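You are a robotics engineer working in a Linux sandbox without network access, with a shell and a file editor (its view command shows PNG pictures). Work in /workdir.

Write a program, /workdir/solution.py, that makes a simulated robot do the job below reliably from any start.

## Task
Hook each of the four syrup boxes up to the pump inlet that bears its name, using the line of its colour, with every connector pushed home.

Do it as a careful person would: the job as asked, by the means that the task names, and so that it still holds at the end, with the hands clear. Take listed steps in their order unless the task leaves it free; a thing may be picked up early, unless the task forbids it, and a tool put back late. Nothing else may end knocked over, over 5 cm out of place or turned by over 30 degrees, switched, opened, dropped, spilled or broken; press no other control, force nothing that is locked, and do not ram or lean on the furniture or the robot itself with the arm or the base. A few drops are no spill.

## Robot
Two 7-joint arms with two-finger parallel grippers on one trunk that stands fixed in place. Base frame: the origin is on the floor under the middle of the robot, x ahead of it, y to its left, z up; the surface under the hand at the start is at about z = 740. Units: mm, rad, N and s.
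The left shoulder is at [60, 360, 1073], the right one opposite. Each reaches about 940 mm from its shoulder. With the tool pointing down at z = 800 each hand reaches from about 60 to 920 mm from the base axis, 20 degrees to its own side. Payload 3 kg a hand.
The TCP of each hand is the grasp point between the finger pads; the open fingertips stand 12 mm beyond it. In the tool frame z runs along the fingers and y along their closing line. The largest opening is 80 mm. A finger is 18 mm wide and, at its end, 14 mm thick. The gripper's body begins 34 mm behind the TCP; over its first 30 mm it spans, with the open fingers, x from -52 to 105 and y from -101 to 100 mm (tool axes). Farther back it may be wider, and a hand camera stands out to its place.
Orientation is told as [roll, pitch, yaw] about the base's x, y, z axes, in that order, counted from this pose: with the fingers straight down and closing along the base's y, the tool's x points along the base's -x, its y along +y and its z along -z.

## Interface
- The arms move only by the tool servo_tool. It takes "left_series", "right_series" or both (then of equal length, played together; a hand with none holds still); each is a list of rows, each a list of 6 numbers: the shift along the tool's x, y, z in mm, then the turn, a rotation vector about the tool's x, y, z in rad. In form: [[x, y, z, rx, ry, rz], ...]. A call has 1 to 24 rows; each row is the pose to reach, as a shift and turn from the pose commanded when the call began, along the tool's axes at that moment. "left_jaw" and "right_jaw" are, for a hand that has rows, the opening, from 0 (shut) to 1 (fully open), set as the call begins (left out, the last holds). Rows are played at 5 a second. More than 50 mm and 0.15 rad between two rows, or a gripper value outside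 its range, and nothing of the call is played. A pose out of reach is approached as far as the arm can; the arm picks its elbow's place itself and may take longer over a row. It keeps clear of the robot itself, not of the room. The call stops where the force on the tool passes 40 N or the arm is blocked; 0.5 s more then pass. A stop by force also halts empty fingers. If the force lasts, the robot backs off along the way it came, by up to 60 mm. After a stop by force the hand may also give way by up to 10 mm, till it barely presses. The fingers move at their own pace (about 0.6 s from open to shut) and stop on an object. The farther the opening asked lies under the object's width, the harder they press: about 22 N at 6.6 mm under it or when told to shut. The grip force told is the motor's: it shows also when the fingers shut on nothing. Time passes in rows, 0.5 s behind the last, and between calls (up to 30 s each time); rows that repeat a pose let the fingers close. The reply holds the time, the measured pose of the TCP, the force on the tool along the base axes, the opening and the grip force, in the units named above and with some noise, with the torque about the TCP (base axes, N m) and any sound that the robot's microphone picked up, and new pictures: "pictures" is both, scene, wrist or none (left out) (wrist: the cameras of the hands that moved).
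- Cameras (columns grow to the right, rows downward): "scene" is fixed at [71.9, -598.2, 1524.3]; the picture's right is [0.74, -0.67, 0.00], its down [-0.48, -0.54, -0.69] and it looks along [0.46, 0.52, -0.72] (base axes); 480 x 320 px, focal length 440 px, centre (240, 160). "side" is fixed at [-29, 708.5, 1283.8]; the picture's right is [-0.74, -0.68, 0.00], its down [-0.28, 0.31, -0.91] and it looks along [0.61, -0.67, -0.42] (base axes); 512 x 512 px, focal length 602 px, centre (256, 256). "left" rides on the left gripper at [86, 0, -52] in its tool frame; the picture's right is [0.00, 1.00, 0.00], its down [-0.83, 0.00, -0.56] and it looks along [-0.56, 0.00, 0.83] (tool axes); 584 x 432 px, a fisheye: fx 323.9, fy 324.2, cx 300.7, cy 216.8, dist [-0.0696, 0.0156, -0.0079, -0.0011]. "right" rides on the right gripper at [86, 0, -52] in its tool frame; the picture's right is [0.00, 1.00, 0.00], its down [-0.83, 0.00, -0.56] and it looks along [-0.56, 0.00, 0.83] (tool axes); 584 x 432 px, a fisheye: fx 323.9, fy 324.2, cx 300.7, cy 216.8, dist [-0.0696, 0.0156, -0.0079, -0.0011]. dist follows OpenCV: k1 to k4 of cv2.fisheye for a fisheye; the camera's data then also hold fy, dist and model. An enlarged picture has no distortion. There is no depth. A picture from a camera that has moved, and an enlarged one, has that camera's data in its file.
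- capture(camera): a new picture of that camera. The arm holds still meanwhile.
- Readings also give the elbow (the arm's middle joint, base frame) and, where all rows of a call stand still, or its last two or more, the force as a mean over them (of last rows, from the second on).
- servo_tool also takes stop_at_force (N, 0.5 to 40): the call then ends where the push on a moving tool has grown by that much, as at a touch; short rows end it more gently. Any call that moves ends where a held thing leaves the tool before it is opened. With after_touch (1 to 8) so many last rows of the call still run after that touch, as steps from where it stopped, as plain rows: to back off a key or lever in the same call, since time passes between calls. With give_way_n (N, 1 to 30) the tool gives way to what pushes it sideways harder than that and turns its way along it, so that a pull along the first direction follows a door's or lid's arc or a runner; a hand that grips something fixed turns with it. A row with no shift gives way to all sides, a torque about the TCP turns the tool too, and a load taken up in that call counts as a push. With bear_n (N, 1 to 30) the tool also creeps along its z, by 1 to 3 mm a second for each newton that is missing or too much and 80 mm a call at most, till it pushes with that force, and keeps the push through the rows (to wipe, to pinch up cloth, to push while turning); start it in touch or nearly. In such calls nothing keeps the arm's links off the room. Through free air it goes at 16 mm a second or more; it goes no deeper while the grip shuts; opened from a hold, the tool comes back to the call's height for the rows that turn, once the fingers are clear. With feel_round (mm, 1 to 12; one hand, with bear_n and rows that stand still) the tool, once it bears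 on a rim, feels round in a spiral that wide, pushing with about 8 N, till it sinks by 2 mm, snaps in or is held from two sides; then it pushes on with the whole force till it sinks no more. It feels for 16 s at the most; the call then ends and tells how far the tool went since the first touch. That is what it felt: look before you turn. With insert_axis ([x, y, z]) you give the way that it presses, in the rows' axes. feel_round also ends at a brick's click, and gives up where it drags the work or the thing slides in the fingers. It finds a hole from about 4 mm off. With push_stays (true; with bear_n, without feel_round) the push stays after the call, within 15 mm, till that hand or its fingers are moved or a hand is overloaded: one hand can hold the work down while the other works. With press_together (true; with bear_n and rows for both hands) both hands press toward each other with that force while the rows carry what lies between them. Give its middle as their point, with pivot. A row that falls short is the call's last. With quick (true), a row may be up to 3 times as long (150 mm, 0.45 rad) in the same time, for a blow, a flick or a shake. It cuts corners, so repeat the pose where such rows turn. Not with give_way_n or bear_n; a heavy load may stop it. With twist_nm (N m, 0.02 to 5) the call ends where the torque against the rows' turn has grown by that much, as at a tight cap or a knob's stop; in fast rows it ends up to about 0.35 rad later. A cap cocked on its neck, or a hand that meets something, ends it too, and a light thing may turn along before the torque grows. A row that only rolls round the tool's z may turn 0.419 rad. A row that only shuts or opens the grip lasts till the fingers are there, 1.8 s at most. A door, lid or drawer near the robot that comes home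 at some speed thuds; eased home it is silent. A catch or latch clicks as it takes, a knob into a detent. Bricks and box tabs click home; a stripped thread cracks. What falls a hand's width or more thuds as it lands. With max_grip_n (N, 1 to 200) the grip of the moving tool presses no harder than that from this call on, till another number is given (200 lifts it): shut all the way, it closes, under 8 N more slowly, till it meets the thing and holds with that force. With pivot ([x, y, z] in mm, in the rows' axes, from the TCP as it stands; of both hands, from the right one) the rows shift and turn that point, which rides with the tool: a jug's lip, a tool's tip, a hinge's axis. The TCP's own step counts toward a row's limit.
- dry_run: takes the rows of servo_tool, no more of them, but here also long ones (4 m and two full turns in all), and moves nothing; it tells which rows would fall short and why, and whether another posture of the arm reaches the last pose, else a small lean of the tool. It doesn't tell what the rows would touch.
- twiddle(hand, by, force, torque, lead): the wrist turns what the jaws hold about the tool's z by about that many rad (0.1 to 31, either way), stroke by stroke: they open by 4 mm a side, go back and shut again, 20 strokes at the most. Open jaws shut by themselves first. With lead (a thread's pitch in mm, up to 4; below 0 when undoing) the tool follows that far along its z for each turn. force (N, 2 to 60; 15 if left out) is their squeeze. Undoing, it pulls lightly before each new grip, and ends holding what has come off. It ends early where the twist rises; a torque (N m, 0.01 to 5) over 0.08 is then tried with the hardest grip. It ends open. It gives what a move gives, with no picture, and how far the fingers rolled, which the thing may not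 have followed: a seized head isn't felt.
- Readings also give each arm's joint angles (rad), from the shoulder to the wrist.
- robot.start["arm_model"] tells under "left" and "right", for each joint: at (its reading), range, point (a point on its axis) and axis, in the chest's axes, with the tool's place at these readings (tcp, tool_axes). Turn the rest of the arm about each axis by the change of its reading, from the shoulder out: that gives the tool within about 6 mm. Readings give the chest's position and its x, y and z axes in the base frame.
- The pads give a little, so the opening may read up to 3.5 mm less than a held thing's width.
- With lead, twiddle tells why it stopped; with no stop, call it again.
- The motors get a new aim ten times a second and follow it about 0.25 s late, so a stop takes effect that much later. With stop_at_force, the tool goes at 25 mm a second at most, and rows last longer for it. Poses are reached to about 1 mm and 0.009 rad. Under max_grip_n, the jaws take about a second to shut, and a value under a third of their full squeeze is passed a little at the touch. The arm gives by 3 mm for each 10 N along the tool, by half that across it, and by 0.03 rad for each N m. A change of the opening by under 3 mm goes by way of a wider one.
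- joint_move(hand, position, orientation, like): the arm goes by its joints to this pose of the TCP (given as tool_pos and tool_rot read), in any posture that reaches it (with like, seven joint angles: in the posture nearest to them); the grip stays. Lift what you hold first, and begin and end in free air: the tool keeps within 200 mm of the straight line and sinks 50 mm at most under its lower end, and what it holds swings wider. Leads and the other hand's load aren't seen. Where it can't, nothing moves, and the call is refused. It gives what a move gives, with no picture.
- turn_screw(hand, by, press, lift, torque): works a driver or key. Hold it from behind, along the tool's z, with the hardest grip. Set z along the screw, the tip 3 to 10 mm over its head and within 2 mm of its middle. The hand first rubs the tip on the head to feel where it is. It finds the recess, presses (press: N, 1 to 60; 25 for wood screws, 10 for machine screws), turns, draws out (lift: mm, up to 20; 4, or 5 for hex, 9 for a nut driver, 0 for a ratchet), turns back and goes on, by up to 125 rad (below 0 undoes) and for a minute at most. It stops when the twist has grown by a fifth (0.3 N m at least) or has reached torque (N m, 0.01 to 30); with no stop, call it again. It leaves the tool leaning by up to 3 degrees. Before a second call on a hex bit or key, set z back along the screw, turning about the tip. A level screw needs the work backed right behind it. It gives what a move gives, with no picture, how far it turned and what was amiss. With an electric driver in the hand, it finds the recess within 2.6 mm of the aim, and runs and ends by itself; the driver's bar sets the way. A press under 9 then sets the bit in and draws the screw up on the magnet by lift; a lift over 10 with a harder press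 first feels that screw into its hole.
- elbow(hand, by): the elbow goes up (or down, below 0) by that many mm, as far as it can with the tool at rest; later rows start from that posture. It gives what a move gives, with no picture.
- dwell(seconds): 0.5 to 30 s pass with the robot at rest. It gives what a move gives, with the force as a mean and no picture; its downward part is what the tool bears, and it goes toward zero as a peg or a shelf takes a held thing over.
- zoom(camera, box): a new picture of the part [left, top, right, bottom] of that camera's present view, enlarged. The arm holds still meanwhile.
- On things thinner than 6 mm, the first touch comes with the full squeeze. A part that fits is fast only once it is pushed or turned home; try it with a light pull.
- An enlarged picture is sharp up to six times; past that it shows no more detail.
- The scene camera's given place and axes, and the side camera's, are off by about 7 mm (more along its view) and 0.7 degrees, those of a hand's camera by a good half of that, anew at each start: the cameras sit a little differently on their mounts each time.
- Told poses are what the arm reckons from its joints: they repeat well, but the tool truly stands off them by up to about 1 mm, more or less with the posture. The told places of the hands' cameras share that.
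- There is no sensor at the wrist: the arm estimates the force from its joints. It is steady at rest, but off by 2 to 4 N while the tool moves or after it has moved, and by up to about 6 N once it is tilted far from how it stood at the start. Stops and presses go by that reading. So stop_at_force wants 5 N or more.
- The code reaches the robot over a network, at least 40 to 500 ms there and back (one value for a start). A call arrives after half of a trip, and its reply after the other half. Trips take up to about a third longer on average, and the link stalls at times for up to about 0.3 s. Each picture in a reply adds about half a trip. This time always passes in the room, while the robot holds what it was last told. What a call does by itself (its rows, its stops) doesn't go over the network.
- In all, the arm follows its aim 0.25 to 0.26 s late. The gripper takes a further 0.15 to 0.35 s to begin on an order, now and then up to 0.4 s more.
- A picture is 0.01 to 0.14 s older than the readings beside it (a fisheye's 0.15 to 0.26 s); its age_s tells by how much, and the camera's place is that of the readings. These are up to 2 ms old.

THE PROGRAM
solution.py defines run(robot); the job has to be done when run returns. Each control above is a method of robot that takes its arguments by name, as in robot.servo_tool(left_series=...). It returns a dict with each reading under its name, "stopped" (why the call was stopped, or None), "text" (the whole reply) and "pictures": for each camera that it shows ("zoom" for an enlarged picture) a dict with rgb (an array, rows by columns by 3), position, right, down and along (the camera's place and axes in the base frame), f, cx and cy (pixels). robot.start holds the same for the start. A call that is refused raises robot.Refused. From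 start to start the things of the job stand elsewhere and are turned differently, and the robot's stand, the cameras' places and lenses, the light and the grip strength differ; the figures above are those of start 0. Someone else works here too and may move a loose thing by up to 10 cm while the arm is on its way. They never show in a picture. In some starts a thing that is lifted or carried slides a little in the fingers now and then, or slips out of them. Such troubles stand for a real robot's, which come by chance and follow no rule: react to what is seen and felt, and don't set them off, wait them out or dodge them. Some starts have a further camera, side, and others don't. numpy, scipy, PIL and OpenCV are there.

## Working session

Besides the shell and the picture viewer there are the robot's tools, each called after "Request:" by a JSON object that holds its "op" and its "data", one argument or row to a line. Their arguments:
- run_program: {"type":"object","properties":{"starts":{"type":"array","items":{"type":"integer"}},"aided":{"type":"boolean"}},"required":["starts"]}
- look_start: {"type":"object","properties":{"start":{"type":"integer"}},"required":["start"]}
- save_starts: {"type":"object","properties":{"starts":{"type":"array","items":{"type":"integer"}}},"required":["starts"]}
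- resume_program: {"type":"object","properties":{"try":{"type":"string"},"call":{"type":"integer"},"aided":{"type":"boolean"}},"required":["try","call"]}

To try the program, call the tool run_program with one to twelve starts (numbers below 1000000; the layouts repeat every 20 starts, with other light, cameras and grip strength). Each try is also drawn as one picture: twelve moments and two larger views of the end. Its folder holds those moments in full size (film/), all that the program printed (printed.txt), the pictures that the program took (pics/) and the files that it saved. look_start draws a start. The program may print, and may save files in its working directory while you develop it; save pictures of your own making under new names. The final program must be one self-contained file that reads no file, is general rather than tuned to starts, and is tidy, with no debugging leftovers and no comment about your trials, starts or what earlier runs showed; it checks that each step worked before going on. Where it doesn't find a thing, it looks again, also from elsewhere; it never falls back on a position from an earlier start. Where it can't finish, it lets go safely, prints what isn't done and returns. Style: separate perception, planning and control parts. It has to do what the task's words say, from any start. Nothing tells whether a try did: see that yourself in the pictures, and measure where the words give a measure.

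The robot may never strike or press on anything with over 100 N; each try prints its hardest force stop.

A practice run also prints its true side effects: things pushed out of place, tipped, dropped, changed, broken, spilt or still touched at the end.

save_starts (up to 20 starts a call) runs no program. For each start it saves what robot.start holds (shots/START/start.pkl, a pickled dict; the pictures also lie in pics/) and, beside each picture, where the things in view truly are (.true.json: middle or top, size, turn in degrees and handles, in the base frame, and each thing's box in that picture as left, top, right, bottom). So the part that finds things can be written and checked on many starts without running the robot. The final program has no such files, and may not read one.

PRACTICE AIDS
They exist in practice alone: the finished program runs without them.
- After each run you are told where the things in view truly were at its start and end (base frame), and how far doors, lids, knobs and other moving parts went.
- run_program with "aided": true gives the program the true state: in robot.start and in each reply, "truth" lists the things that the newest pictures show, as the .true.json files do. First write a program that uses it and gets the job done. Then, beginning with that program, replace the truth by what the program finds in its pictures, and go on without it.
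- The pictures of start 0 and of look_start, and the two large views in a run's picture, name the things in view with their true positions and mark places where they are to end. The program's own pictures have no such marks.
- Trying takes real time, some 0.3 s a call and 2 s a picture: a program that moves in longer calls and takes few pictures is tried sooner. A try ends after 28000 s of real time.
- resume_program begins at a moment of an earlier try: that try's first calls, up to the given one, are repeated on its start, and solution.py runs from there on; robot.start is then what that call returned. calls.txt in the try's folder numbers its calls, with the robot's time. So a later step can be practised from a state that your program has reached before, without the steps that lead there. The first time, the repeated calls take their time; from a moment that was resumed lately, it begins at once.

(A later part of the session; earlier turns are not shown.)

View /workdir/view/scenes0.png

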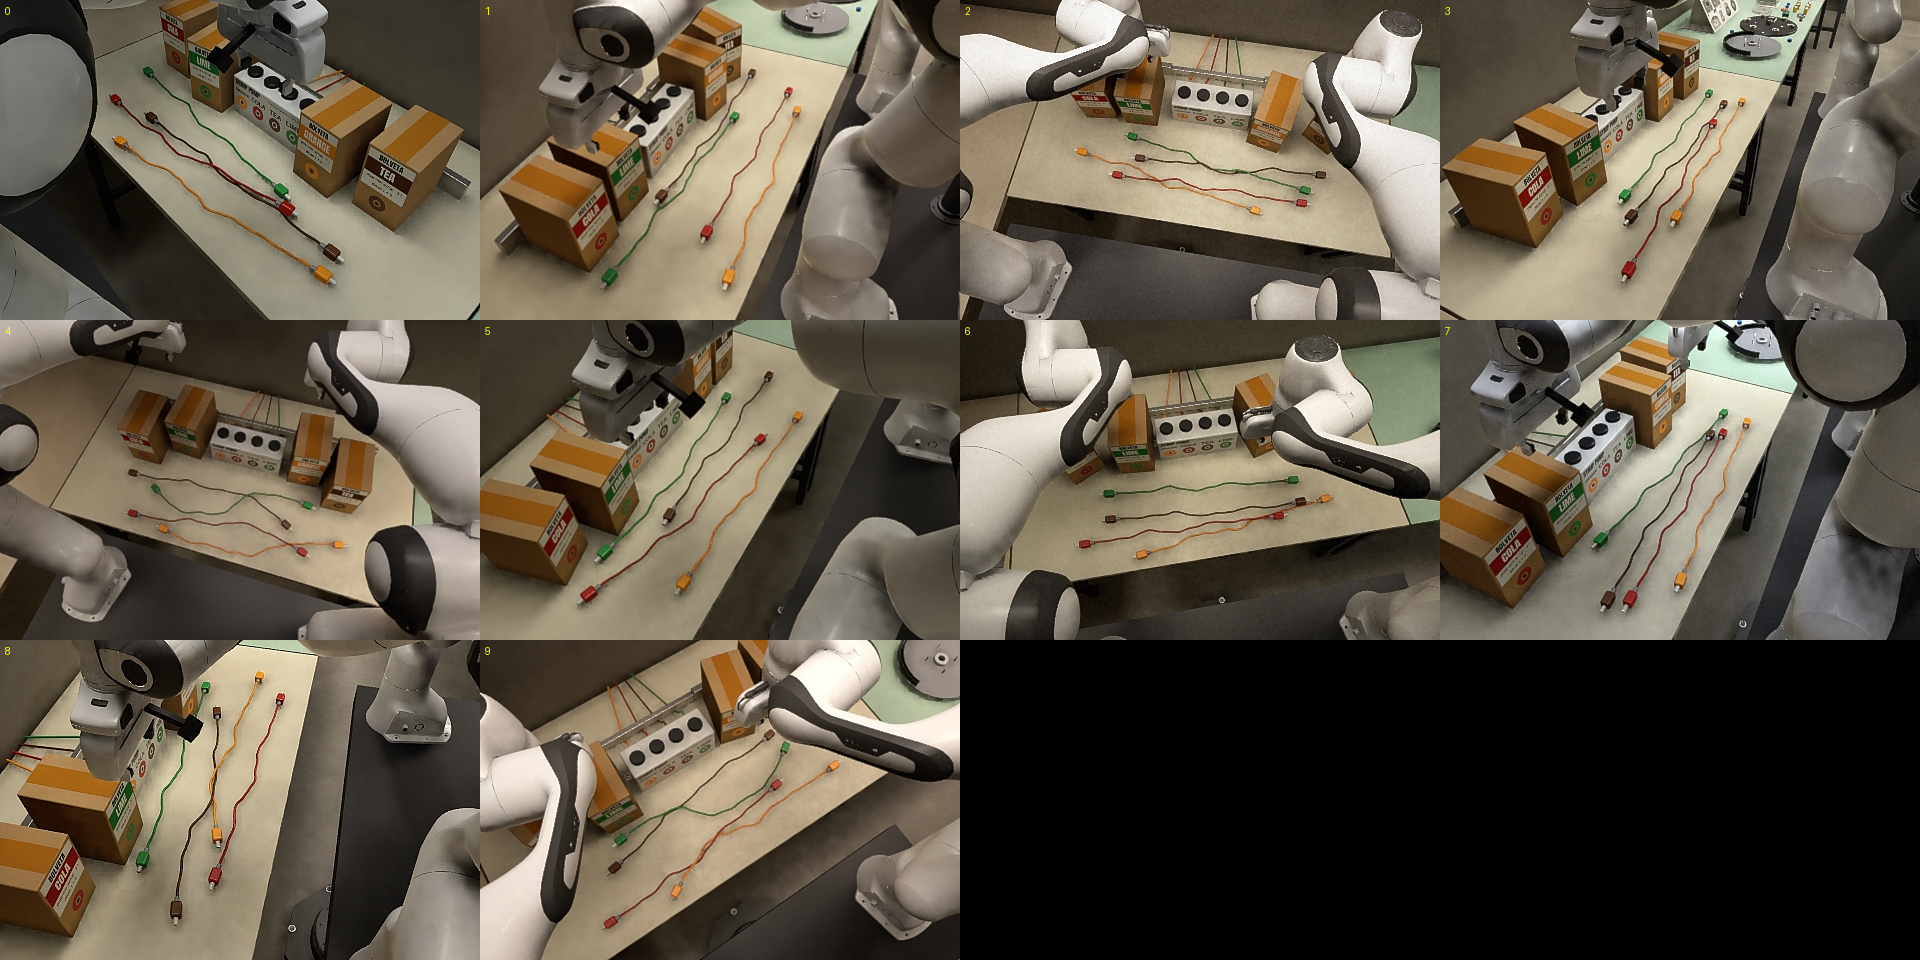

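View /workdir/view/scenes1.png

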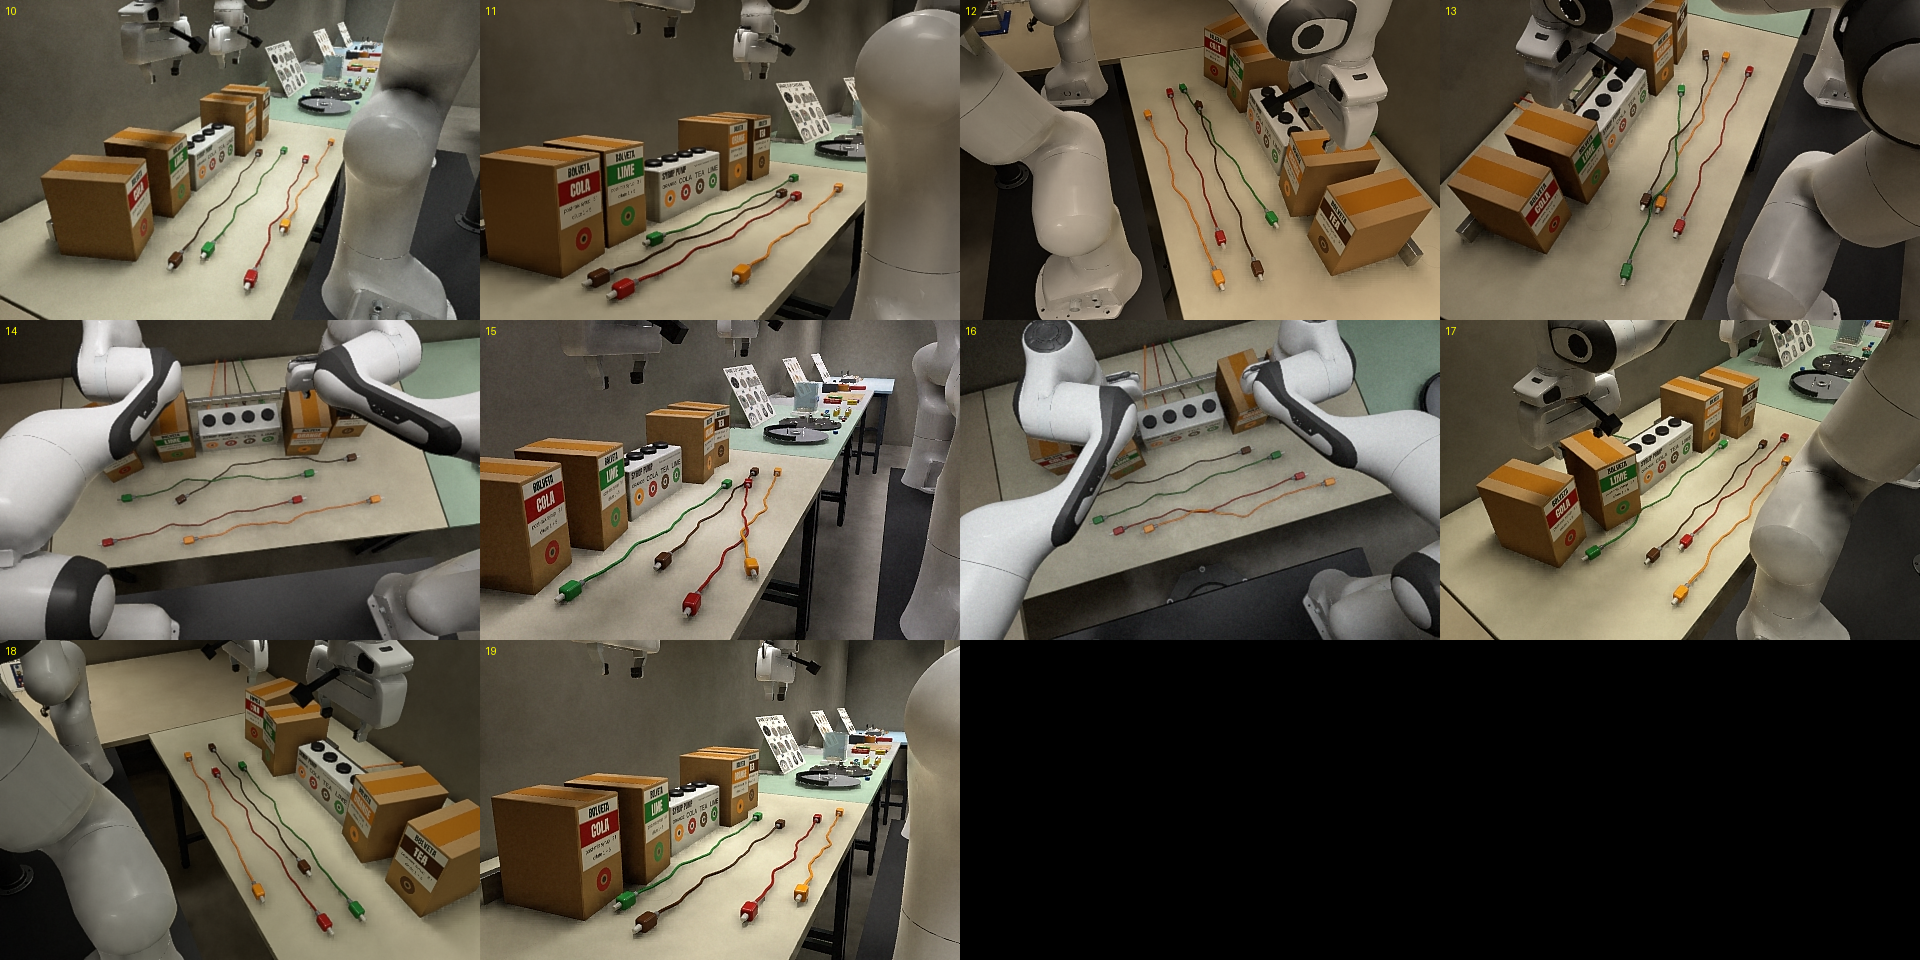

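```bash
mkdir -p /workdir/dev && cd /workdir/dev && cat > lib0.py <<'EOF'
import numpy as np, cv2, pickle
from scipy.spatial.transform import Rotation as Rot
np.set_printoptions(precision=2, suppress=True, linewidth=160)
R0 = np.diag([-1., 1., -1.])
def rpy2R(rpy): return Rot.from_euler('xyz', rpy).as_matrix() @ R0
def R2rpy(R): return Rot.from_matrix(R @ R0).as_euler('xyz')
def ori(yaw=0, lean=0, roll=0):
    # degrees; lean>0: fingers point forward (tool -x side up, camera low)
    return Rot.from_euler('ZXY', [yaw, roll, -lean], degrees=True).as_matrix() @ R0
class Bot:
    def __init__(s, robot):
        s.r = robot; s.last = dict(robot.start); s.n = 0
    def pose(s, h):
        return np.array(s.last[h + '_tool_pos'], float), rpy2R(s.last[h + '_tool_rot'])
    def upd(s, rep):
        s.last.update(rep); return rep
    def rows(s, h, p, R, step=40, astep=0.13, n=None):
        p0, Ra = s.pose(h)
        d = Ra.T @ (np.array(p, float) - p0); w = Rot.from_matrix(Ra.T @ R).as_rotvec()
        n = n or max(1, int(np.ceil(max(np.linalg.norm(d) / step, np.linalg.norm(w) / astep))))
        return [list(np.r_[d, w] * (i + 1) / n) for i in range(n)]
    def move(s, h, p, R=None, jaw=None, step=40, astep=0.13, hold=0, **kw):
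        if R is None: R = s.pose(h)[1]
        for _ in range(8):
            rows = s.rows(h, p, R, step, astep)
            rows += [rows[-1]] * hold
            a = {h + '_series': rows[:24]}
            if jaw is not None: a[h + '_jaw'] = jaw
            rep = s.upd(s.r.servo_tool(**a, **kw))
            if rep['stopped']: print('STOP', h, rep['stopped'])
            if len(rows) <= 24 or rep['stopped']: break
        return rep
    def jaw(s, h, v, **kw):
        return s.upd(s.r.servo_tool(**{h + '_series': [[0.] * 6] * 2, h + '_jaw': v}, **kw))
    def show(s, h, tag=''):
        L = s.last
        print(tag, h, 'p', np.array(L[h + '_tool_pos']), 'rot', np.degrees(L[h + '_tool_rot']), 'F', L[h + '_contact_force'], 'T', L[h + '_torque'], 'w', L[h + '_grip_width'], 'q', L[h + '_joint angles'])
    def cap(s, cam, name=None):
        rep = s.r.capture(camera=cam); return rep['pictures'][cam]
    def zoom(s, cam, box):
        rep = s.r.zoom(camera=cam, box=[int(b) for b in box]); return rep['pictures']['zoom']
def project(c, P):
    P = np.asarray(P, float) - c['position']
    x, y, z = P @ c['right'], P @ c['down'], P @ c['along']
    if c.get('model') == 'fisheye':
        r = np.hypot(x, y) + 1e-9; t = np.arctan2(r, z); k = c['dist']; t2 = t * t
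        td = t * (1 + t2 * (k[0] + t2 * (k[1] + t2 * (k[2] + t2 * k[3]))))
        return np.stack([c['cx'] + c['f'] * td * x / r, c['cy'] + c['fy'] * td * y / r], -1)
    return np.stack([c['cx'] + c['f'] * x / z, c['cy'] + c.get('fy', c['f']) * y / z], -1)
def zoom_at(b, cam, c, P, half):
    u, v = project(c, P)
    return b.zoom(cam, [u - half, v - half * .75, u + half, v + half * .75])
EOF
cat > e1.py <<'EOF'
def run(robot):
    b = Bot(robot)
    b.move('right', [470, -388, 860], ori(-90))
    b.show('right')
    b.move('right', [481, -388, 810], ori(-81))
    b.show('right')
    c = b.cap('right')
    z = zoom_at(b, 'right', c, [481, -388, 751], 100)
    print({k: v if k != 'rgb' else v.shape for k, v in z.items()})
    b.move('right', [500, -213, 860], ori(0))
    b.move('right', [560, -213, 860], ori(0, 20))
    b.show('right')
    c = b.cap('right')
    zoom_at(b, 'right', c, [638, -213, 785], 70)
    b.move('right', [560, -30, 860], ori(0, 20))
    c = b.cap('right')
    zoom_at(b, 'right', c, [660, -20, 785], 120)
    print(b.last['text'])
    b.move('right', [500, -30, 900], ori(0, 0))
    b.move('left', [480, 250, 950], ori(-90, 45))
    b.show('left')
    c = b.cap('left')
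    zoom_at(b, 'left', c, [480, -30, 960], 150)
    b.move('right', [500, -30, 900], ori(90, 0))
    b.show('right')
    c = b.cap('left')
    zoom_at(b, 'left', c, [480, -30, 960], 150)
EOF
cat lib0.py e1.py > ../solution.py
```

```text
(no output)
```

Request:
{"op": "run_program", "data": {
  "starts": [0],
  "aided": true
}}

```text
start 0: the program ran to its end; ended at 19 s after 18 calls; force stops 0; side effects: none; picture: runs/002_start0/film.png
truly, at the start (base frame, mm): orange syrup line middle [431.0, -97.0, 744.0]; orange connector middle [382.0, 194.0, 751.0], turned 10.0 degrees; orange connector middle [481.0, -388.0, 751.0], turned -171.0 degrees; red syrup line middle [490.0, 58.0, 747.0]; red connector middle [462.0, 351.0, 751.0], turned 1.0 degrees; red connector middle [542.0, -232.0, 755.0], turned -169.0 degrees; brown syrup line middle [515.0, -73.0, 744.0]; brown connector middle [493.0, 222.0, 751.0], turned 4.0 degrees; brown connector middle [532.0, -367.0, 751.0], turned -176.0 degrees; green syrup line middle [589.0, 108.0, 744.0]; green connector middle [603.0, 402.0, 751.0], turned -3.0 degrees; green connector middle [570.0, -187.0, 751.0], turned 177.0 degrees; lime syrup box middle [725.0, 188.0, 835.0], turned -80.0 degrees; cola syrup box middle [763.0, 360.0, 835.0], turned -88.0 degrees; orange syrup box middle [723.0, -213.0, 835.0], turned -91.0 degrees; tea syrup box middle [756.0, -361.0, 835.0], turned -88.0 degrees
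truly, at the end (base frame, mm): orange syrup line middle [431.0, -97.0, 744.0]; orange connector middle [382.0, 194.0, 751.0], turned 10.0 degrees; orange connector middle [481.0, -388.0, 751.0], turned -171.0 degrees; red syrup line middle [490.0, 58.0, 747.0]; red connector middle [462.0, 351.0, 751.0], turned 1.0 degrees; red connector middle [542.0, -232.0, 755.0], turned -169.0 degrees; brown syrup line middle [515.0, -73.0, 744.0]; brown connector middle [493.0, 222.0, 751.0], turned 4.0 degrees; brown connector middle [532.0, -367.0, 751.0], turned -176.0 degrees; green syrup line middle [589.0, 108.0, 744.0]; green connector middle [603.0, 402.0, 751.0], turned -3.0 degrees; green connector middle [570.0, -187.0, 751.0], turned 177.0 degrees; lime syrup box middle [725.0, 188.0, 835.0], turned -80.0 degrees; orange syrup box middle [723.0, -213.0, 835.0], turned -91.0 degrees; cola syrup box middle [763.0, 360.0, 835.0], turned -88.0 degrees; tea syrup box middle [756.0, -361.0, 835.0], turned -88.0 degrees
 right p [ 469.4 -388.   860.6] rot [ -0.17   0.   -90.01] F [-0.5, 0.5, -0.6] T [0.03, 0.02, 0.17] w 79.9 q [-0.08, 0.033, 0.012, 2.695, -0.002, 0.417, 1.504]
 right p [ 482.1 -387.8  809.1] rot [  0.23  -0.23 -81.07] F [0.7, -0.9, -0.9] T [0.04, -0.12, 0.14] w 79.9 q [-0.086, 0.223, 0.017, 2.642, -0.021, 0.271, 1.367]
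{'position': array([ 468.6, -302.3,  861.3]), 'right': array([0.99, 0.15, 0.01]), 'down': array([ 0.12, -0.81,  0.57]), 'along': array([ 0.09, -0.56, -0.82]), 'f': 875.0, 'cx': 303.5, 'cy': 230.8, 'age_s': 0.231, 'rgb': (584, 584, 3)}
 right p [ 559.2 -213.5  859.8] rot [  0.17 -20.    -0.57] F [0.1, 1.2, -1.4] T [-0.08, -0.07, 0.02] w 79.9 q [0.243, 0.26, -0.047, 2.48, -0.747, 0.082, 0.944]
time: 10.5
left_tool_pos: [621.2, 291.6, 1097.2]
left_tool_rot: [0.0, 0.0, 0.0]
left_contact_force: [-0.7, 0.2, -0.4]
left_torque: [0.11, 0.18, 0.01]
left_grip_width: 79.9
left_grasp_force: 0.1
left_joint angles: [0.054, 0.033, 0.068, 1.958, -0.002, 1.15, 0.124]
left_elbow: [151.9, 349.1, 1386.1]
right_tool_pos: [560.1, -30.2, 859.2]
right_tool_rot: [-0.003, -0.352, 0.0]
right_contact_force: [1.2, -0.5, -1.3]
right_torque: [0.14, 0.27, 0.1]
right_grip_width: 79.9
right_grasp_force: 0.0
right_joint angles: [0.497, 0.412, 0.061, 2.189, -0.731, 0.316, 1.223]
right_elbow: [235.1, -259.1, 1330.0]
right joints allow a turn about the tool's z of: [2.094, -5.061]
chest position: [0.1, 0.0, 1072.9]
chest axes: [[1.0, 0.0, -0.0001], [0.0, 1.0, 0.0003], [0.0001, -0.0003, 1.0]]
 left p [479.3 250.  950.6] rot [  0.52 -45.09 -90.53] F [-1.4, -0.4, 0.3] T [0.25, 0.09, 0.11] w 79.9 q [0.206, -0.084, -0.19, 2.576, 1.028, 0.953, -2.316]
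 right p [499.4 -29.9 899.7] rot [-0.23  0.   90.18] F [-0.7, -0.2, -1.4] T [0.06, 0.05, 0.05] w 79.9 q [0.044, 0.311, 0.599, 2.215, -0.278, 0.684, -0.737]
```

```bash
cd /workdir; ls runs/002_start0 runs/002_start0/pics; cat runs/002_start0/calls.txt | cut -c1-150; cat > dev/mont.py <<'EOF'
import sys
from PIL import Image, ImageDraw
# usage: mont.py out cols width files...
out, cols, w = sys.argv[1], int(sys.argv[2]), int(sys.argv[3]); fs = sys.argv[4:]
ims = [Image.open(f).convert('RGB') for f in fs]
ims = [i.resize((w, int(i.height * w / i.width)), Image.LANCZOS) for i in ims]
h = max(i.height for i in ims)
M = Image.new('RGB', (w * cols, h * ((len(ims) + cols - 1) // cols)))
for k, (i, f) in enumerate(zip(ims, fs)):
    ImageDraw.Draw(i).text((4, 4), f.split('/')[-1][:-4], fill='yellow'); M.paste(i, (w * (k % cols), h * (k // cols)))
M.save(out)
EOF
python3 dev/mont.py view/m.png 3 584 runs/002_start0/pics/*zoom*.png runs/002_start0/pics/003_right.png
```

```text
runs/002_start0:
calls.txt
film
film.png
pics
printed.txt
solution.py

runs/002_start0/pics:
000_left.json
000_left.png
000_right.json
000_right.png
000_scene.json
000_scene.png
000_side.json
000_side.png
003_right.json
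003_right.png
004_zoom.json
004_zoom.png
008_right.json
008_right.png
009_zoom.json
009_zoom.png
011_right.json
011_right.png
012_zoom.json
012_zoom.png
016_left.json
016_left.png
017_zoom.json
017_zoom.png
019_left.json
019_left.png
020_zoom.json
020_zoom.png
1 3.2 s servo_tool
2 4.2 s servo_tool
3 4.3 s capture
4 4.5 s zoom
5 7.4 s servo_tool
6 8.6 s servo_tool
7 8.7 s capture
8 8.9 s zoom
9 10.5 s servo_tool
10 10.6 s capture
11 10.8 s zoom
12 12.1 s servo_tool
13 15.6 s servo_tool
14 15.7 s capture
15 15.8 s zoom
16 19.1 s servo_tool
17 19.2 s capture
18 19.3 s zoom
```

View /workdir/view/m.png

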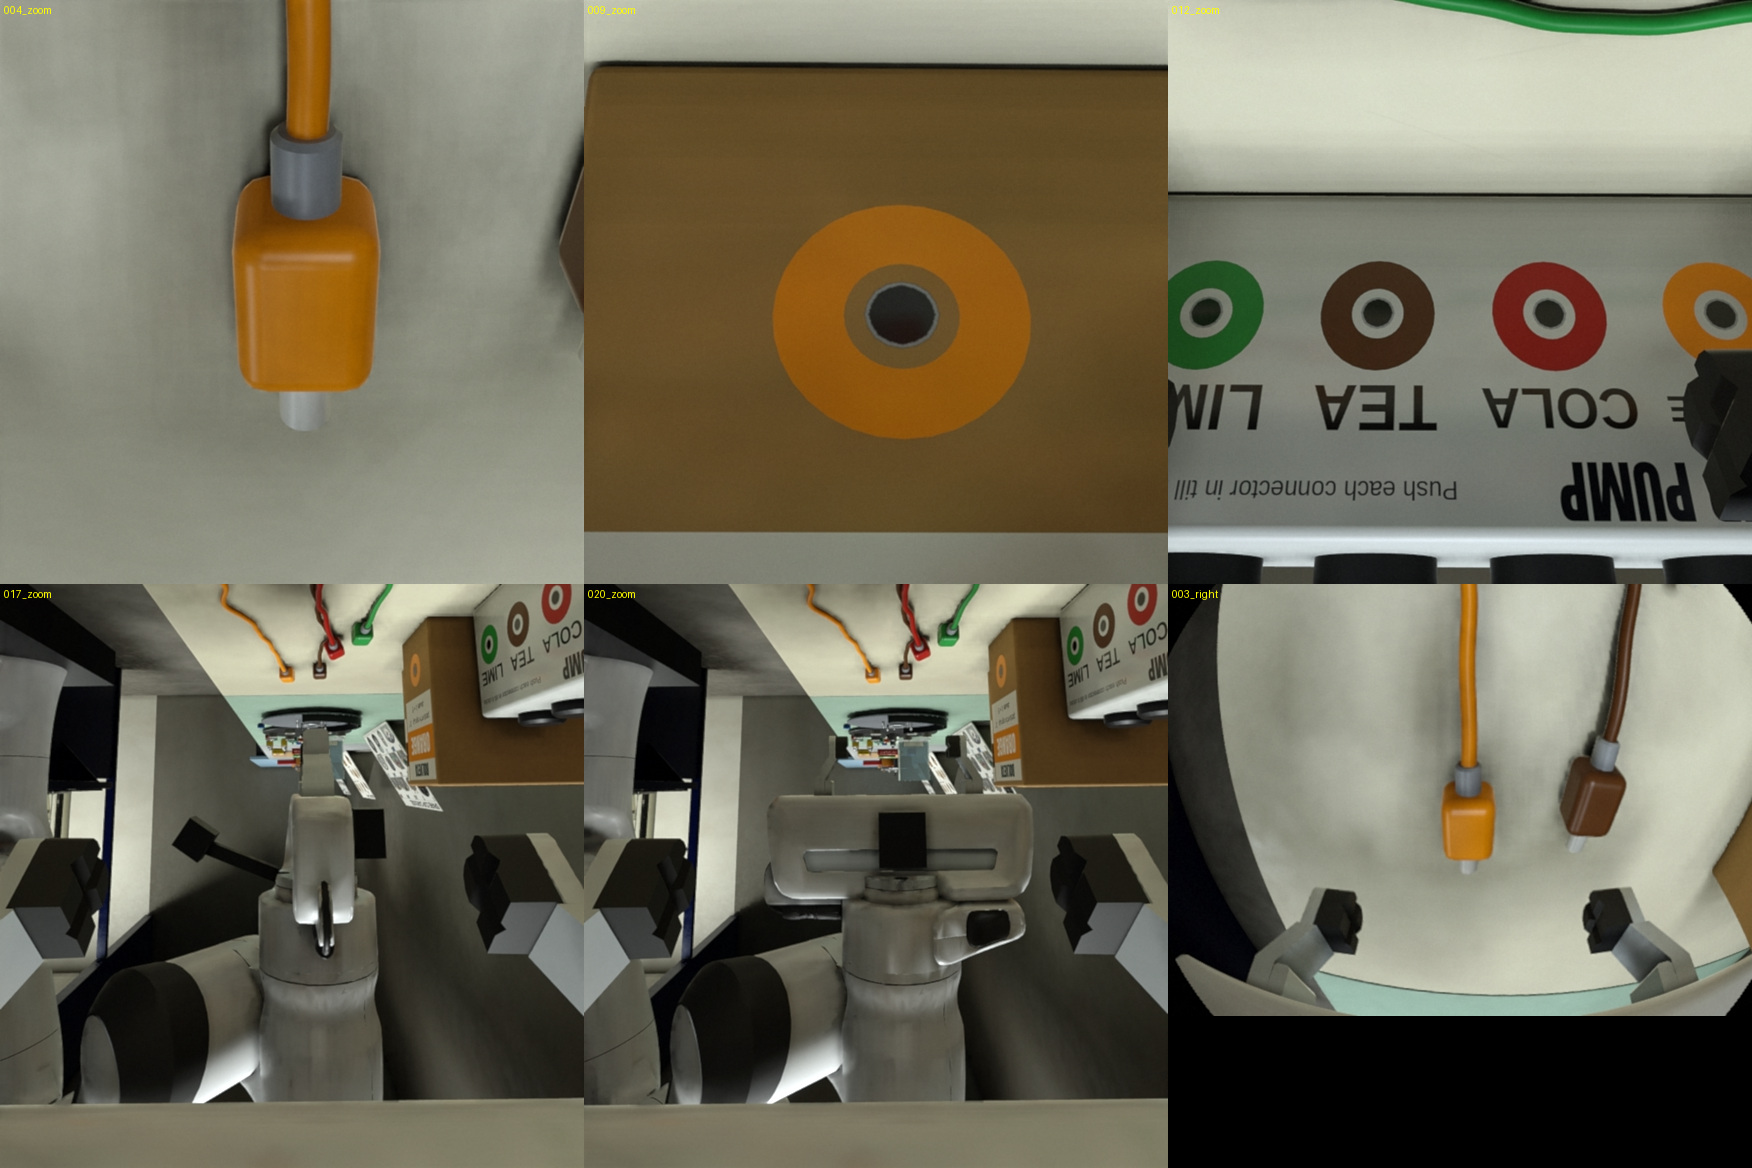

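```bash
cd /workdir/dev && cat > util.py <<'EOF'
import json, numpy as np, cv2
from PIL import Image
def load(path):
    path = path.replace('.png','').replace('.json','')
    c = json.load(open(path + '.json'))
    for k in ('position','right','down','along','dist'):
        if k in c: c[k] = np.array(c[k], float)
    c['rgb'] = np.array(Image.open(path + '.png').convert('RGB'))
    return c
def ray(c, u, v):
    x = (np.asarray(u, float) - c['cx']) / c['f']; y = (np.asarray(v, float) - c['cy']) / c.get('fy', c['f'])
    if c.get('model') == 'fisheye':
        td = np.hypot(x, y) + 1e-9; t = td.copy(); k = c['dist']
        for _ in range(10):
            t2 = t * t; t = td / (1 + t2 * (k[0] + t2 * (k[1] + t2 * (k[2] + t2 * k[3]))))
        x, y, z = np.sin(t) * x / td, np.sin(t) * y / td, np.cos(t)
    else: z = np.ones_like(x)
    d = x[..., None] * c['right'] + y[..., None] * c['down'] + z[..., None] * c['along']
    return d / np.linalg.norm(d, axis=-1, keepdims=True)
def hit(c, u, v, p, n):
    d = ray(c, u, v); n = np.array(n, float)
    return c['position'] + d * (((np.array(p, float) - c['position']) @ n) / (d @ n))[..., None]
EOF
python3 -c "
from util import *
np.set_printoptions(precision=1,suppress=True)
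P='../runs/002_start0/pics/'
c=load(P+'017_zoom')
T=np.array([500,-30,900.])
def t(u,v,y):
    p=hit(c,u,v-584,[0,-30+y,0],[0,1,0])-T; return np.array([-p[0],p[1],-p[2]])
for n,u,v,y in [('blk',384,810,18),('blk',385,857,18),('cam',194,816,12),('cam',172,842,12),('cam',197,862,12),('cam',219,836,12),('tip',304,729,50),('tip',327,729,50),('body',293,797,95),('body',350,797,95),('body',296,920,100),('body',351,920,100),('l7',260,897,0),('l7',376,897,0),('stalk',280,872,0),('bodymid',284,862,0)]: print(n,t(u,v,y))
c=load(P+'020_zoom')
def t2(u,v,y):
    p=hit(c,u-584,v-584,[0,-30+y,0],[0,1,0])-T; return np.array([-p[1],-p[0],-p[2]])
for n,u,v,y in [('blk',879,813,52),('blk',926,868,52),('body',772,797,18),('body',1030,797,18),('body',775,893,20),('body',1030,893,20),('fin',835,737,9),('fin',829,790,9),('fin',843,790,9),('fin',853,747,9),('pilot',1025,915,40),('pilot',940,962,50),('handle',765,875,0),('handle',770,912,0)]: print(n,t2(u,v,y))
c=load(P+'009_zoom')
for n,u,v in [('ringL',773,322),('ringR',1031,322),('ringT',900,205),('ringB',903,438),('inL',844,317),('inR',959,317),('holeL',868,315),('holeR',936,315),('rimL',865,315),('rimR',939,315),('hT',902,285),('hB',902,345),('foot',900,67),('label',900,532)]: print(n,hit(c,u-584,v,[638,0,0],[1,0,0]))
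c=load(P+'012_zoom')
f=hit(c,1400-1168,196,[0,0,740],[0,0,1]);print('pump foot',f)
for n,u,v in [('lime',1207,313),('tea',1378,313),('cola',1549,313),('or',1720,315),('rL',1321,316),('rR',1435,316),('top',1400,530),('hL',1363,313),('hR',1393,313)]: print(n,hit(c,u-1168,v,f,[1,0,0]))
c=load(P+'004_zoom')
for n,u,v,z in [('topfront',306,390,761),('toprear',306,255,761),('L',233,260,759),('R',380,260,759),('colrear',306,140,757.5),('colfront',306,218,757.5),('colL',271,170,751),('colR',342,170,751),('tip',303,431,756),('spL',280,405,751),('spR',326,405,751),('cabL',287,60,749),('cabR',331,60,749)]: print(n,hit(c,u,v,[0,0,z],[0,0,1]))
"; python3 mont.py ../view/m.png 2 876 ../shots/17/pics/000_left.png ../shots/17/pics/000_right.png ../shots/4/pics/000_left.png ../shots/4/pics/000_right.png
```

```text
blk [-50.1  18.  -42.8]
blk [-49.4  18.  -76.6]
cam [ 93.5  12.  -46.9]
cam [109.5  12.  -65.8]
cam [ 90.2  12.  -80.3]
cam [ 74.1  12.  -61.6]
tip [10.3 50.  14.6]
tip [-5.9 50.  14.5]
body [ 18.8  95.  -31.6]
body [-15.   95.  -31.7]
body [ 17.6 100.  -98.5]
body [-13.  100.  -98.6]
l7 [  43.6    0.  -107.8]
l7 [ -44.8    0.  -108.2]
stalk [ 28.3   0.  -89.7]
bodymid [ 25.2   0.  -82.4]
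blk [-52.   18.5 -42.6]
blk [-52.  -12.6 -78.3]
body [-18.   98.8 -32.2]
body [-18.  -95.8 -33. ]
body [ -20.    93.7 -100.2]
body [ -20.   -90.7 -101. ]
fin [-9.  52.6 14. ]
fin [ -9.   56.7 -27.2]
fin [ -9.   45.9 -27.3]
fin [-9.  38.3  6. ]
pilot [ -40.   -80.2 -110.9]
pilot [ -50.   -20.4 -136.6]
handle [ -0.  105.9 -91.2]
handle [  -0.   101.  -117.9]
ringL [ 638.  -228.8  791.7]
ringR [ 638.  -189.5  792. ]
ringT [ 638.  -209.1  771. ]
ringB [ 638.  -209.3  810.2]
inL [ 638.  -218.   790.9]
inR [ 638.  -200.4  791. ]
holeL [ 638.  -214.3  790.6]
holeR [ 638.  -203.9  790.7]
rimL [ 638.  -214.8  790.6]
rimR [ 638.  -203.4  790.7]
hT [ 638.  -209.   785.5]
hB [ 638.  -209.2  795.6]
foot [ 638.  -208.7  742.8]
label [ 638.  -209.9  823.7]
pump foot [690.  -37.7 740. ]
lime [ 690.  -105.3  788.5]
tea [690.  -44.6 788.4]
cola [690.   16.1 788.3]
or [690.   76.7 788.9]
rL [690.  -64.8 789.6]
rR [690.  -24.4 789.5]
top [690.  -35.6 855.5]
hL [690.  -50.  788.4]
hR [690.  -39.3 788.4]
topfront [ 485.  -400.5  761. ]
toprear [ 480.8 -374.3  761. ]
L [ 470.7 -378.2  759. ]
R [ 491.8 -375.   759. ]
colrear [ 478.2 -357.9  757.5]
colfront [ 480.2 -370.4  757.5]
colL [ 474.6 -367.1  751. ]
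colR [ 484.8 -365.5  751. ]
tip [ 486.8 -415.2  756. ]
spL [ 482.6 -414.6  751. ]
spR [ 490.7 -413.4  751. ]
cabL [ 474.5 -350.6  749. ]
cabR [ 480.5 -349.7  749. ]
```

View /workdir/view/m.png

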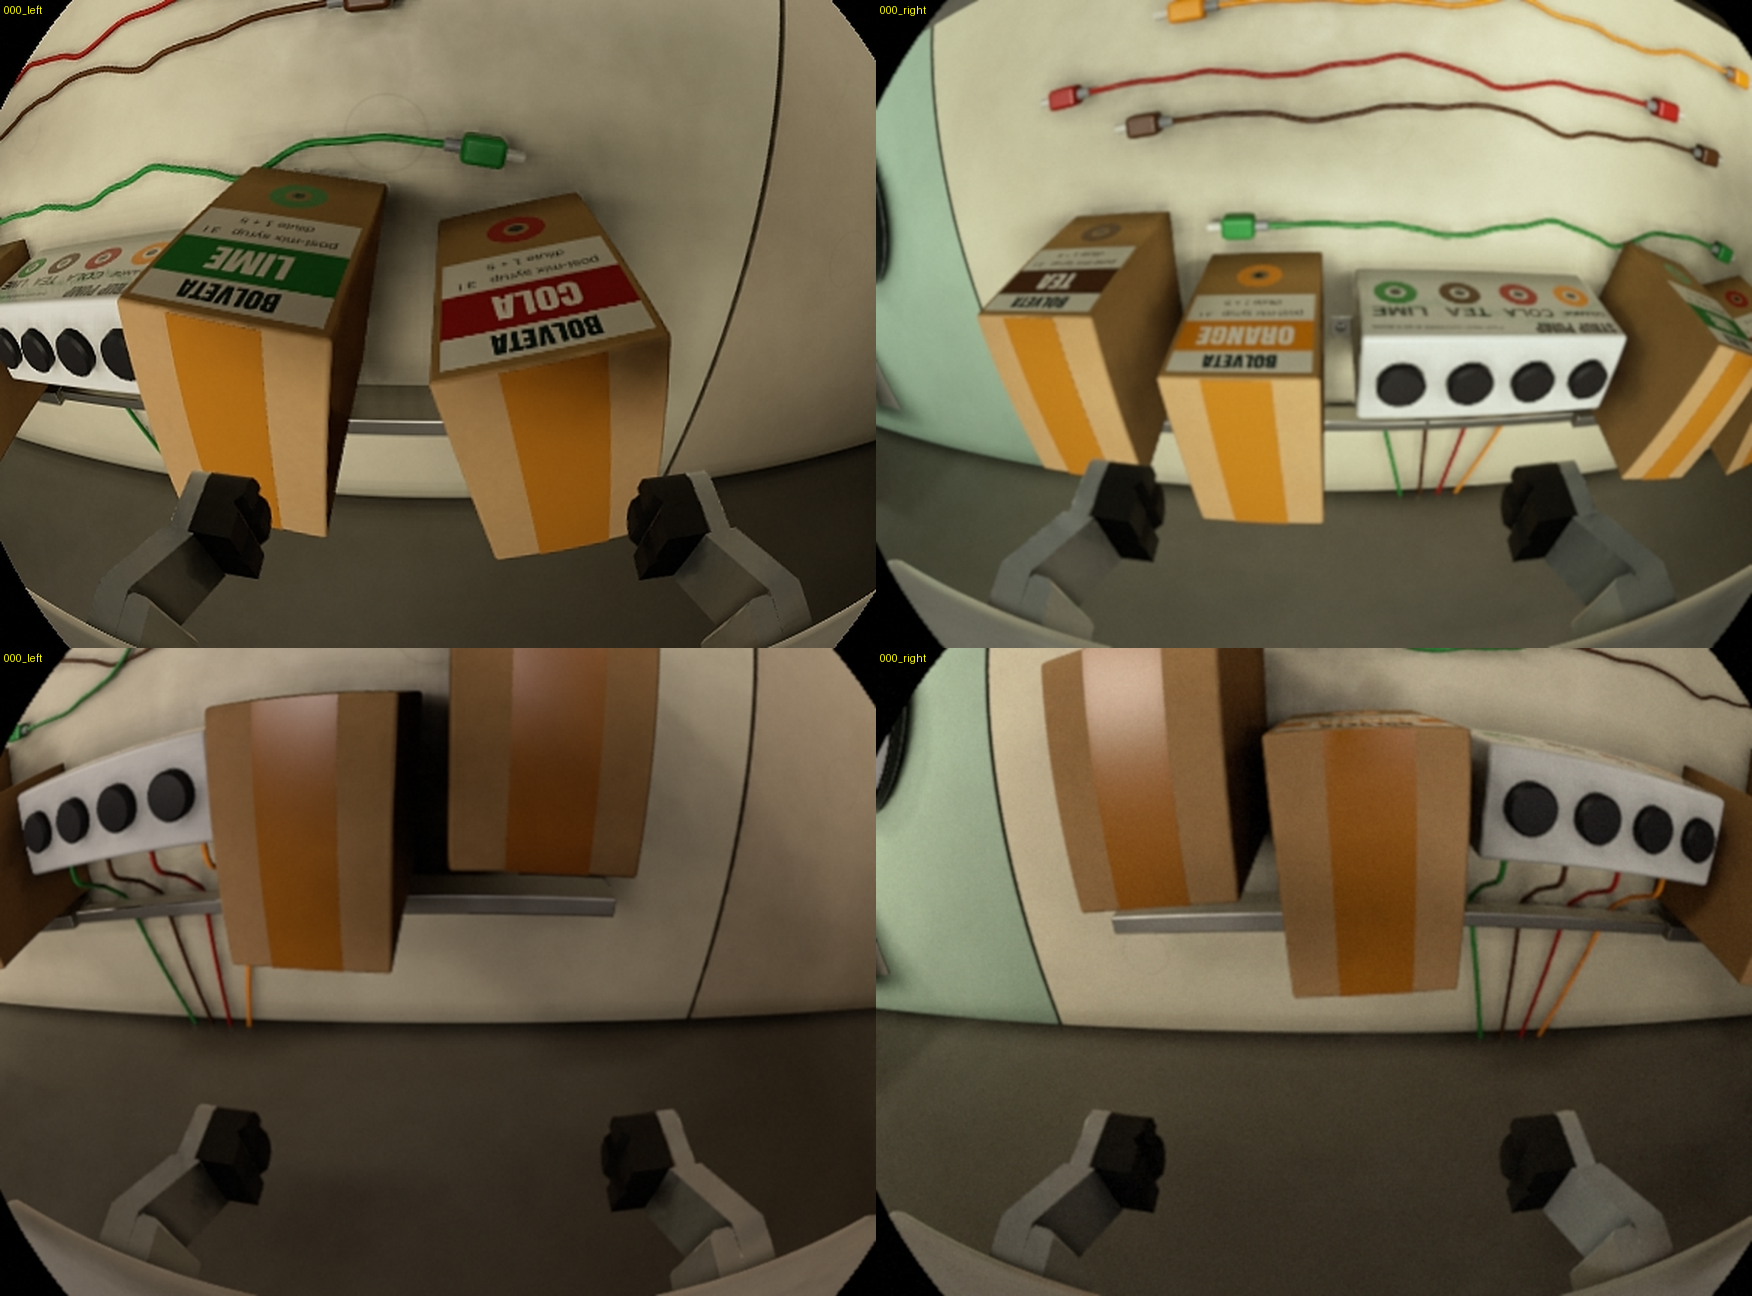

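```bash
cd /workdir/dev && cat > e2.py <<'EOF'
def run(robot):
    b = Bot(robot); h = 'right'
    P = np.array([560, -480, 0.])
    def down(R, z0, z1, tag):
        b.move(h, P + [0, 0, z0 + 30], R); b.move(h, P + [0, 0, z0], R, hold=2)
        r = b.move(h, P + [0, 0, z1], R, step=2, stop_at_force=5); b.show(h, tag)
        b.move(h, P + [0, 0, z0 + 30], R)
    b.move(h, [500, -400, 950], ori(0), jaw=0.3)
    b.move(h, P + [0, 0, 900], ori(0))
    down(ori(0, 0), 765, 740, 'tip0')
    down(ori(0, 20), 765, 740, 'tip20')
    down(ori(0, 33), 770, 740, 'tip33')
    down(ori(0, 42), 790, 750, 'cam42')
    down(ori(0, 55), 812, 770, 'cam55')
    b.move(h, P + [0, 0, 900], ori(0))
    b.move(h, [520, -210, 900], ori(0))
    for lean, x0, x1 in [(0, 570, 610), (20, 590, 630), (33, 600, 640)]:
        b.move(h, [x0 - 20, -210, 810], ori(0, lean)); b.move(h, [x0, -210, 810], ori(0, lean), hold=2)
        b.move(h, [x1, -210, 810], ori(0, lean), step=2, stop_at_force=5); b.show(h, 'blk%d' % lean)
        b.move(h, [x0 - 20, -210, 810], ori(0, lean))
    print(b.last['text'])
EOF
cat lib0.py e2.py > ../solution.py
```

```text
(no output)
```

Request:
{"op": "run_program", "data": {
  "starts": [0]
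}}

```text
start 0: the program ran to its end; ended at 59 s after 43 calls; force stops 0; side effects: none; picture: runs/003_start0/film.png
truly, at the start (base frame, mm): orange syrup line middle [431.0, -97.0, 744.0]; orange connector middle [382.0, 194.0, 751.0], turned 10.0 degrees; orange connector middle [481.0, -388.0, 751.0], turned -171.0 degrees; red syrup line middle [490.0, 58.0, 747.0]; red connector middle [462.0, 351.0, 751.0], turned 1.0 degrees; red connector middle [542.0, -232.0, 755.0], turned -169.0 degrees; brown syrup line middle [515.0, -73.0, 744.0]; brown connector middle [493.0, 222.0, 751.0], turned 4.0 degrees; brown connector middle [532.0, -367.0, 751.0], turned -176.0 degrees; green syrup line middle [589.0, 108.0, 744.0]; green connector middle [603.0, 402.0, 751.0], turned -3.0 degrees; green connector middle [570.0, -187.0, 751.0], turned 177.0 degrees; lime syrup box middle [725.0, 188.0, 835.0], turned -80.0 degrees; cola syrup box middle [763.0, 360.0, 835.0], turned -88.0 degrees; orange syrup box middle [723.0, -213.0, 835.0], turned -91.0 degrees; tea syrup box middle [756.0, -361.0, 835.0], turned -88.0 degrees
truly, at the end (base frame, mm): orange syrup line middle [431.0, -97.0, 744.0]; orange connector middle [382.0, 194.0, 751.0], turned 10.0 degrees; orange connector middle [481.0, -388.0, 751.0], turned -171.0 degrees; red syrup line middle [490.0, 58.0, 747.0]; red connector middle [462.0, 351.0, 751.0], turned 1.0 degrees; red connector middle [542.0, -232.0, 755.0], turned -169.0 degrees; brown syrup line middle [515.0, -73.0, 744.0]; brown connector middle [493.0, 222.0, 751.0], turned 4.0 degrees; brown connector middle [532.0, -367.0, 751.0], turned -176.0 degrees; green syrup line middle [589.0, 108.0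, 744.0]; green connector middle [603.0, 402.0, 751.0], turned -3.0 degrees; green connector middle [570.0, -187.0, 751.0], turned 177.0 degrees; orange syrup box middle [723.0, -213.0, 835.0], turned -91.0 degrees; tea syrup box middle [756.0, -361.0, 835.0], turned -88.0 degrees; lime syrup box middle [725.0, 188.0, 835.0], turned -80.0 degrees; cola syrup box middle [763.0, 360.0, 835.0], turned -88.0 degrees
5, 0.319, 2.452, 0.344, -0.234, -0.632]
STOP right stopped in row 12 (right hand): the force on the tool changed by as much as was asked; the commanded pose now lies on the row's line, as far along as the tool got
tip33 right p [ 560.7 -480.3  755.3] rot [  0. -33.   0.] F [0.1, 1.2, -1.6] T [-0.05, 0.03, 0.13] w 24.5 q [-0.707, 0.721, 0.41, 2.505, 0.04, -0.571, -0.503]
cam42 right p [ 563.2 -482.4  800.5] rot [  1.09 -37.13  -0.17] F [1.5, 2.5, -3.5] T [-0.08, -0.12, 0.08] w 24.5 q [-0.904, 0.654, 0.6, 2.571, 0.063, -0.574, -0.579]
cam55 right p [ 564.  -482.9  803.7] rot [  2.01 -37.76  -0.4 ] F [1.5, 1.0, -2.3] T [-0.11, -0.06, 0.15] w 24.5 q [-0.904, 0.646, 0.578, 2.573, -0.01, -0.571, -0.52]
STOP right stopped in row 11 (right hand): the force on the tool changed by as much as was asked; the commanded pose now lies on the row's line, as far along as the tool got
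blk0 right p [ 586.3 -210.5  809.3] rot [-0.11 -0.52 -0.11] F [-0.1, 0.9, 0.1] T [-0.22, 0.02, 0.05] w 24.5 q [0.059, 0.461, 0.201, 2.222, -0.204, 0.468, 0.424]
STOP right stopped in row 10 (right hand): the force on the tool changed by as much as was asked; the commanded pose now lies on the row's line, as far along as the tool got
blk20 right p [ 604.3 -209.7  809.8] rot [ -0.4  -19.88  -0.11] F [0.5, 1.8, -2.0] T [-0.15, -0.18, 0.12] w 24.5 q [0.405, 0.48, -0.192, 2.327, -0.517, 0.007, 0.768]
STOP right stopped in row 13 (right hand): the force on the tool changed by as much as was asked; the commanded pose now lies on the row's line, as far along as the tool got
blk33 right p [ 619.6 -210.3  809.5] rot [ -0.11 -33.63   0.  ] F [-0.2, 0.6, -3.1] T [0.0, 0.04, 0.09] w 24.5 q [0.864, 0.667, -0.651, 2.356, -0.431, -0.361, 0.881]
time: 58.5
left_tool_pos: [621.2, 291.6, 1097.0]
left_tool_rot: [0.0, 0.002, 0.002]
left_contact_force: [-0.4, -1.1, -0.9]
left_torque: [0.21, 0.09, -0.1]
left_grip_width: 79.9
left_grasp_force: 0.1
left_joint angles: [0.054, 0.033, 0.068, 1.958, -0.002, 1.15, 0.124]
left_elbow: [153.1, 349.0, 1386.1]
right_tool_pos: [580.8, -209.5, 810.2]
right_tool_rot: [0.009, -0.567, 0.005]
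right_contact_force: [2.5, 1.2, -3.1]
right_torque: [0.02, 0.33, 0.02]
right_grip_width: 24.5
right_grasp_force: 0.0
right_joint angles: [0.949, 0.623, -0.696, 2.478, -0.396, -0.407, 0.859]
right_elbow: [240.0, -198.9, 1293.0]
right joints allow a turn about the tool's z of: [2.793, -5.236]
chest position: [0.2, 0.2, 1072.9]
chest axes: [[1.0, 0.0, -0.0002], [0.0, 1.0, 0.0], [0.0002, 0.0, 1.0]]
```

```bash
cd /workdir; grep -v STOP runs/003_start0/printed.txt | head -3 | cut -c1-200
```

```text
tip0 right p [ 560.  -480.   752.2] rot [0.   0.   0.23] F [-1.0, 0.7, -0.1] T [0.06, -0.1, 0.15] w 24.5 q [-0.098, 0.545, -0.11, 2.295, 0.19, 0.309, -0.377]
tip20 right p [ 559.5 -480.5  754.7] rot [  0.17 -20.11  -0.29] F [0.5, 1.3, -0.7] T [-0.09, 0.07, 0.2] w 24.5 q [-0.525, 0.595, 0.319, 2.452, 0.344, -0.234, -0.632]
tip33 right p [ 560.7 -480.3  755.3] rot [  0. -33.   0.] F [0.1, 1.2, -1.6] T [-0.05, 0.03, 0.13] w 24.5 q [-0.707, 0.721, 0.41, 2.505, 0.04, -0.571, -0.503]
```

```bash
cd /workdir/dev && cat > e3.py <<'EOF'
def dirv(a): return np.array([np.cos(np.radians(a)), np.sin(np.radians(a)), 0])
def truth(rep, name):
    for t in rep.get('truth', []):
        if name in t['name']: print('   T', t['name'], t['centre'], t.get('yaw'), t.get('tilt'))
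def run(robot):
    b = Bot(robot); h = 'right'; lean = 28; s = -12
    C = np.array([481, -388, 751.]); G = C + s * dirv(-81) + [0, 0, 5]
    R = ori(-81, lean)
    b.move(h, G + [0, 0, 60], R, jaw=0.5); b.show(h)
    d = robot.dry_run(right_series=b.rows(h, G, R, n=1) + b.rows(h, [560, -211, 794], ori(0, lean), n=1)+ b.rows(h, [560, -480, 794], ori(0, 55), n=1)); print(d)
    c = b.cap(h)
    b.move(h, G, R, step=15, stop_at_force=8); b.show(h)
    c = b.cap(h); zoom_at(b, h, c, C, 80)
    b.jaw(h, 0); b.show(h); print(b.last['right_grasp_force'])
    b.move(h, G + [0, 0, 50], R); b.show(h)
    c = b.cap(h); zoom_at(b, h, c, C + [0, 0, 50], 80)
    port = np.array([638, -211.3, 789.]); R = ori(-1, lean)
    def tcp(gap): return port - dirv(-1) * (gap + 29 - s) + [0, 0, 5]
    b.move(h, tcp(60) + [0, 0, 20], R); b.show(h)
    c = b.cap(h); zoom_at(b, h, c, port, 80)
    b.move(h, tcp(8), R, hold=2); b.show(h)
    c = b.cap(h); zoom_at(b, h, c, port, 80)
    b.move('left', [540, 60, 900], ori(-90, 30))
    rep = robot.capture(camera='left'); truth(rep, 'orange conn'); c = rep['pictures']['left']
    zoom_at(b, 'left', c, port - [30, 0, 0], 50)
    for g in [2, 0, -2, -4, -6, -8, -10, -12, -14, -16, -18]:
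        r = b.move(h, tcp(g), R, step=1, hold=2, stop_at_force=25); b.show(h, 'g%d' % g)
        for l in r['text'].split('\n'):
            if 'sound' in l or 'heard' in l: print(l)
        if r['stopped']: break
    zoom_at(b, 'left', c, port - [30, 0, 0], 50)
    c2 = b.cap(h); zoom_at(b, h, c2, port, 80)
    b.jaw(h, 0.45)
    b.move(h, tcp(10) + [0, 0, 40], R)
    rep = robot.capture(camera='left'); truth(rep, 'orange conn'); truth(rep, 'orange syrup box')
    zoom_at(b, 'left', c, port - [30, 0, 0], 50)
EOF
cat lib0.py e3.py > ../solution.py
```

```text
(no output)
```

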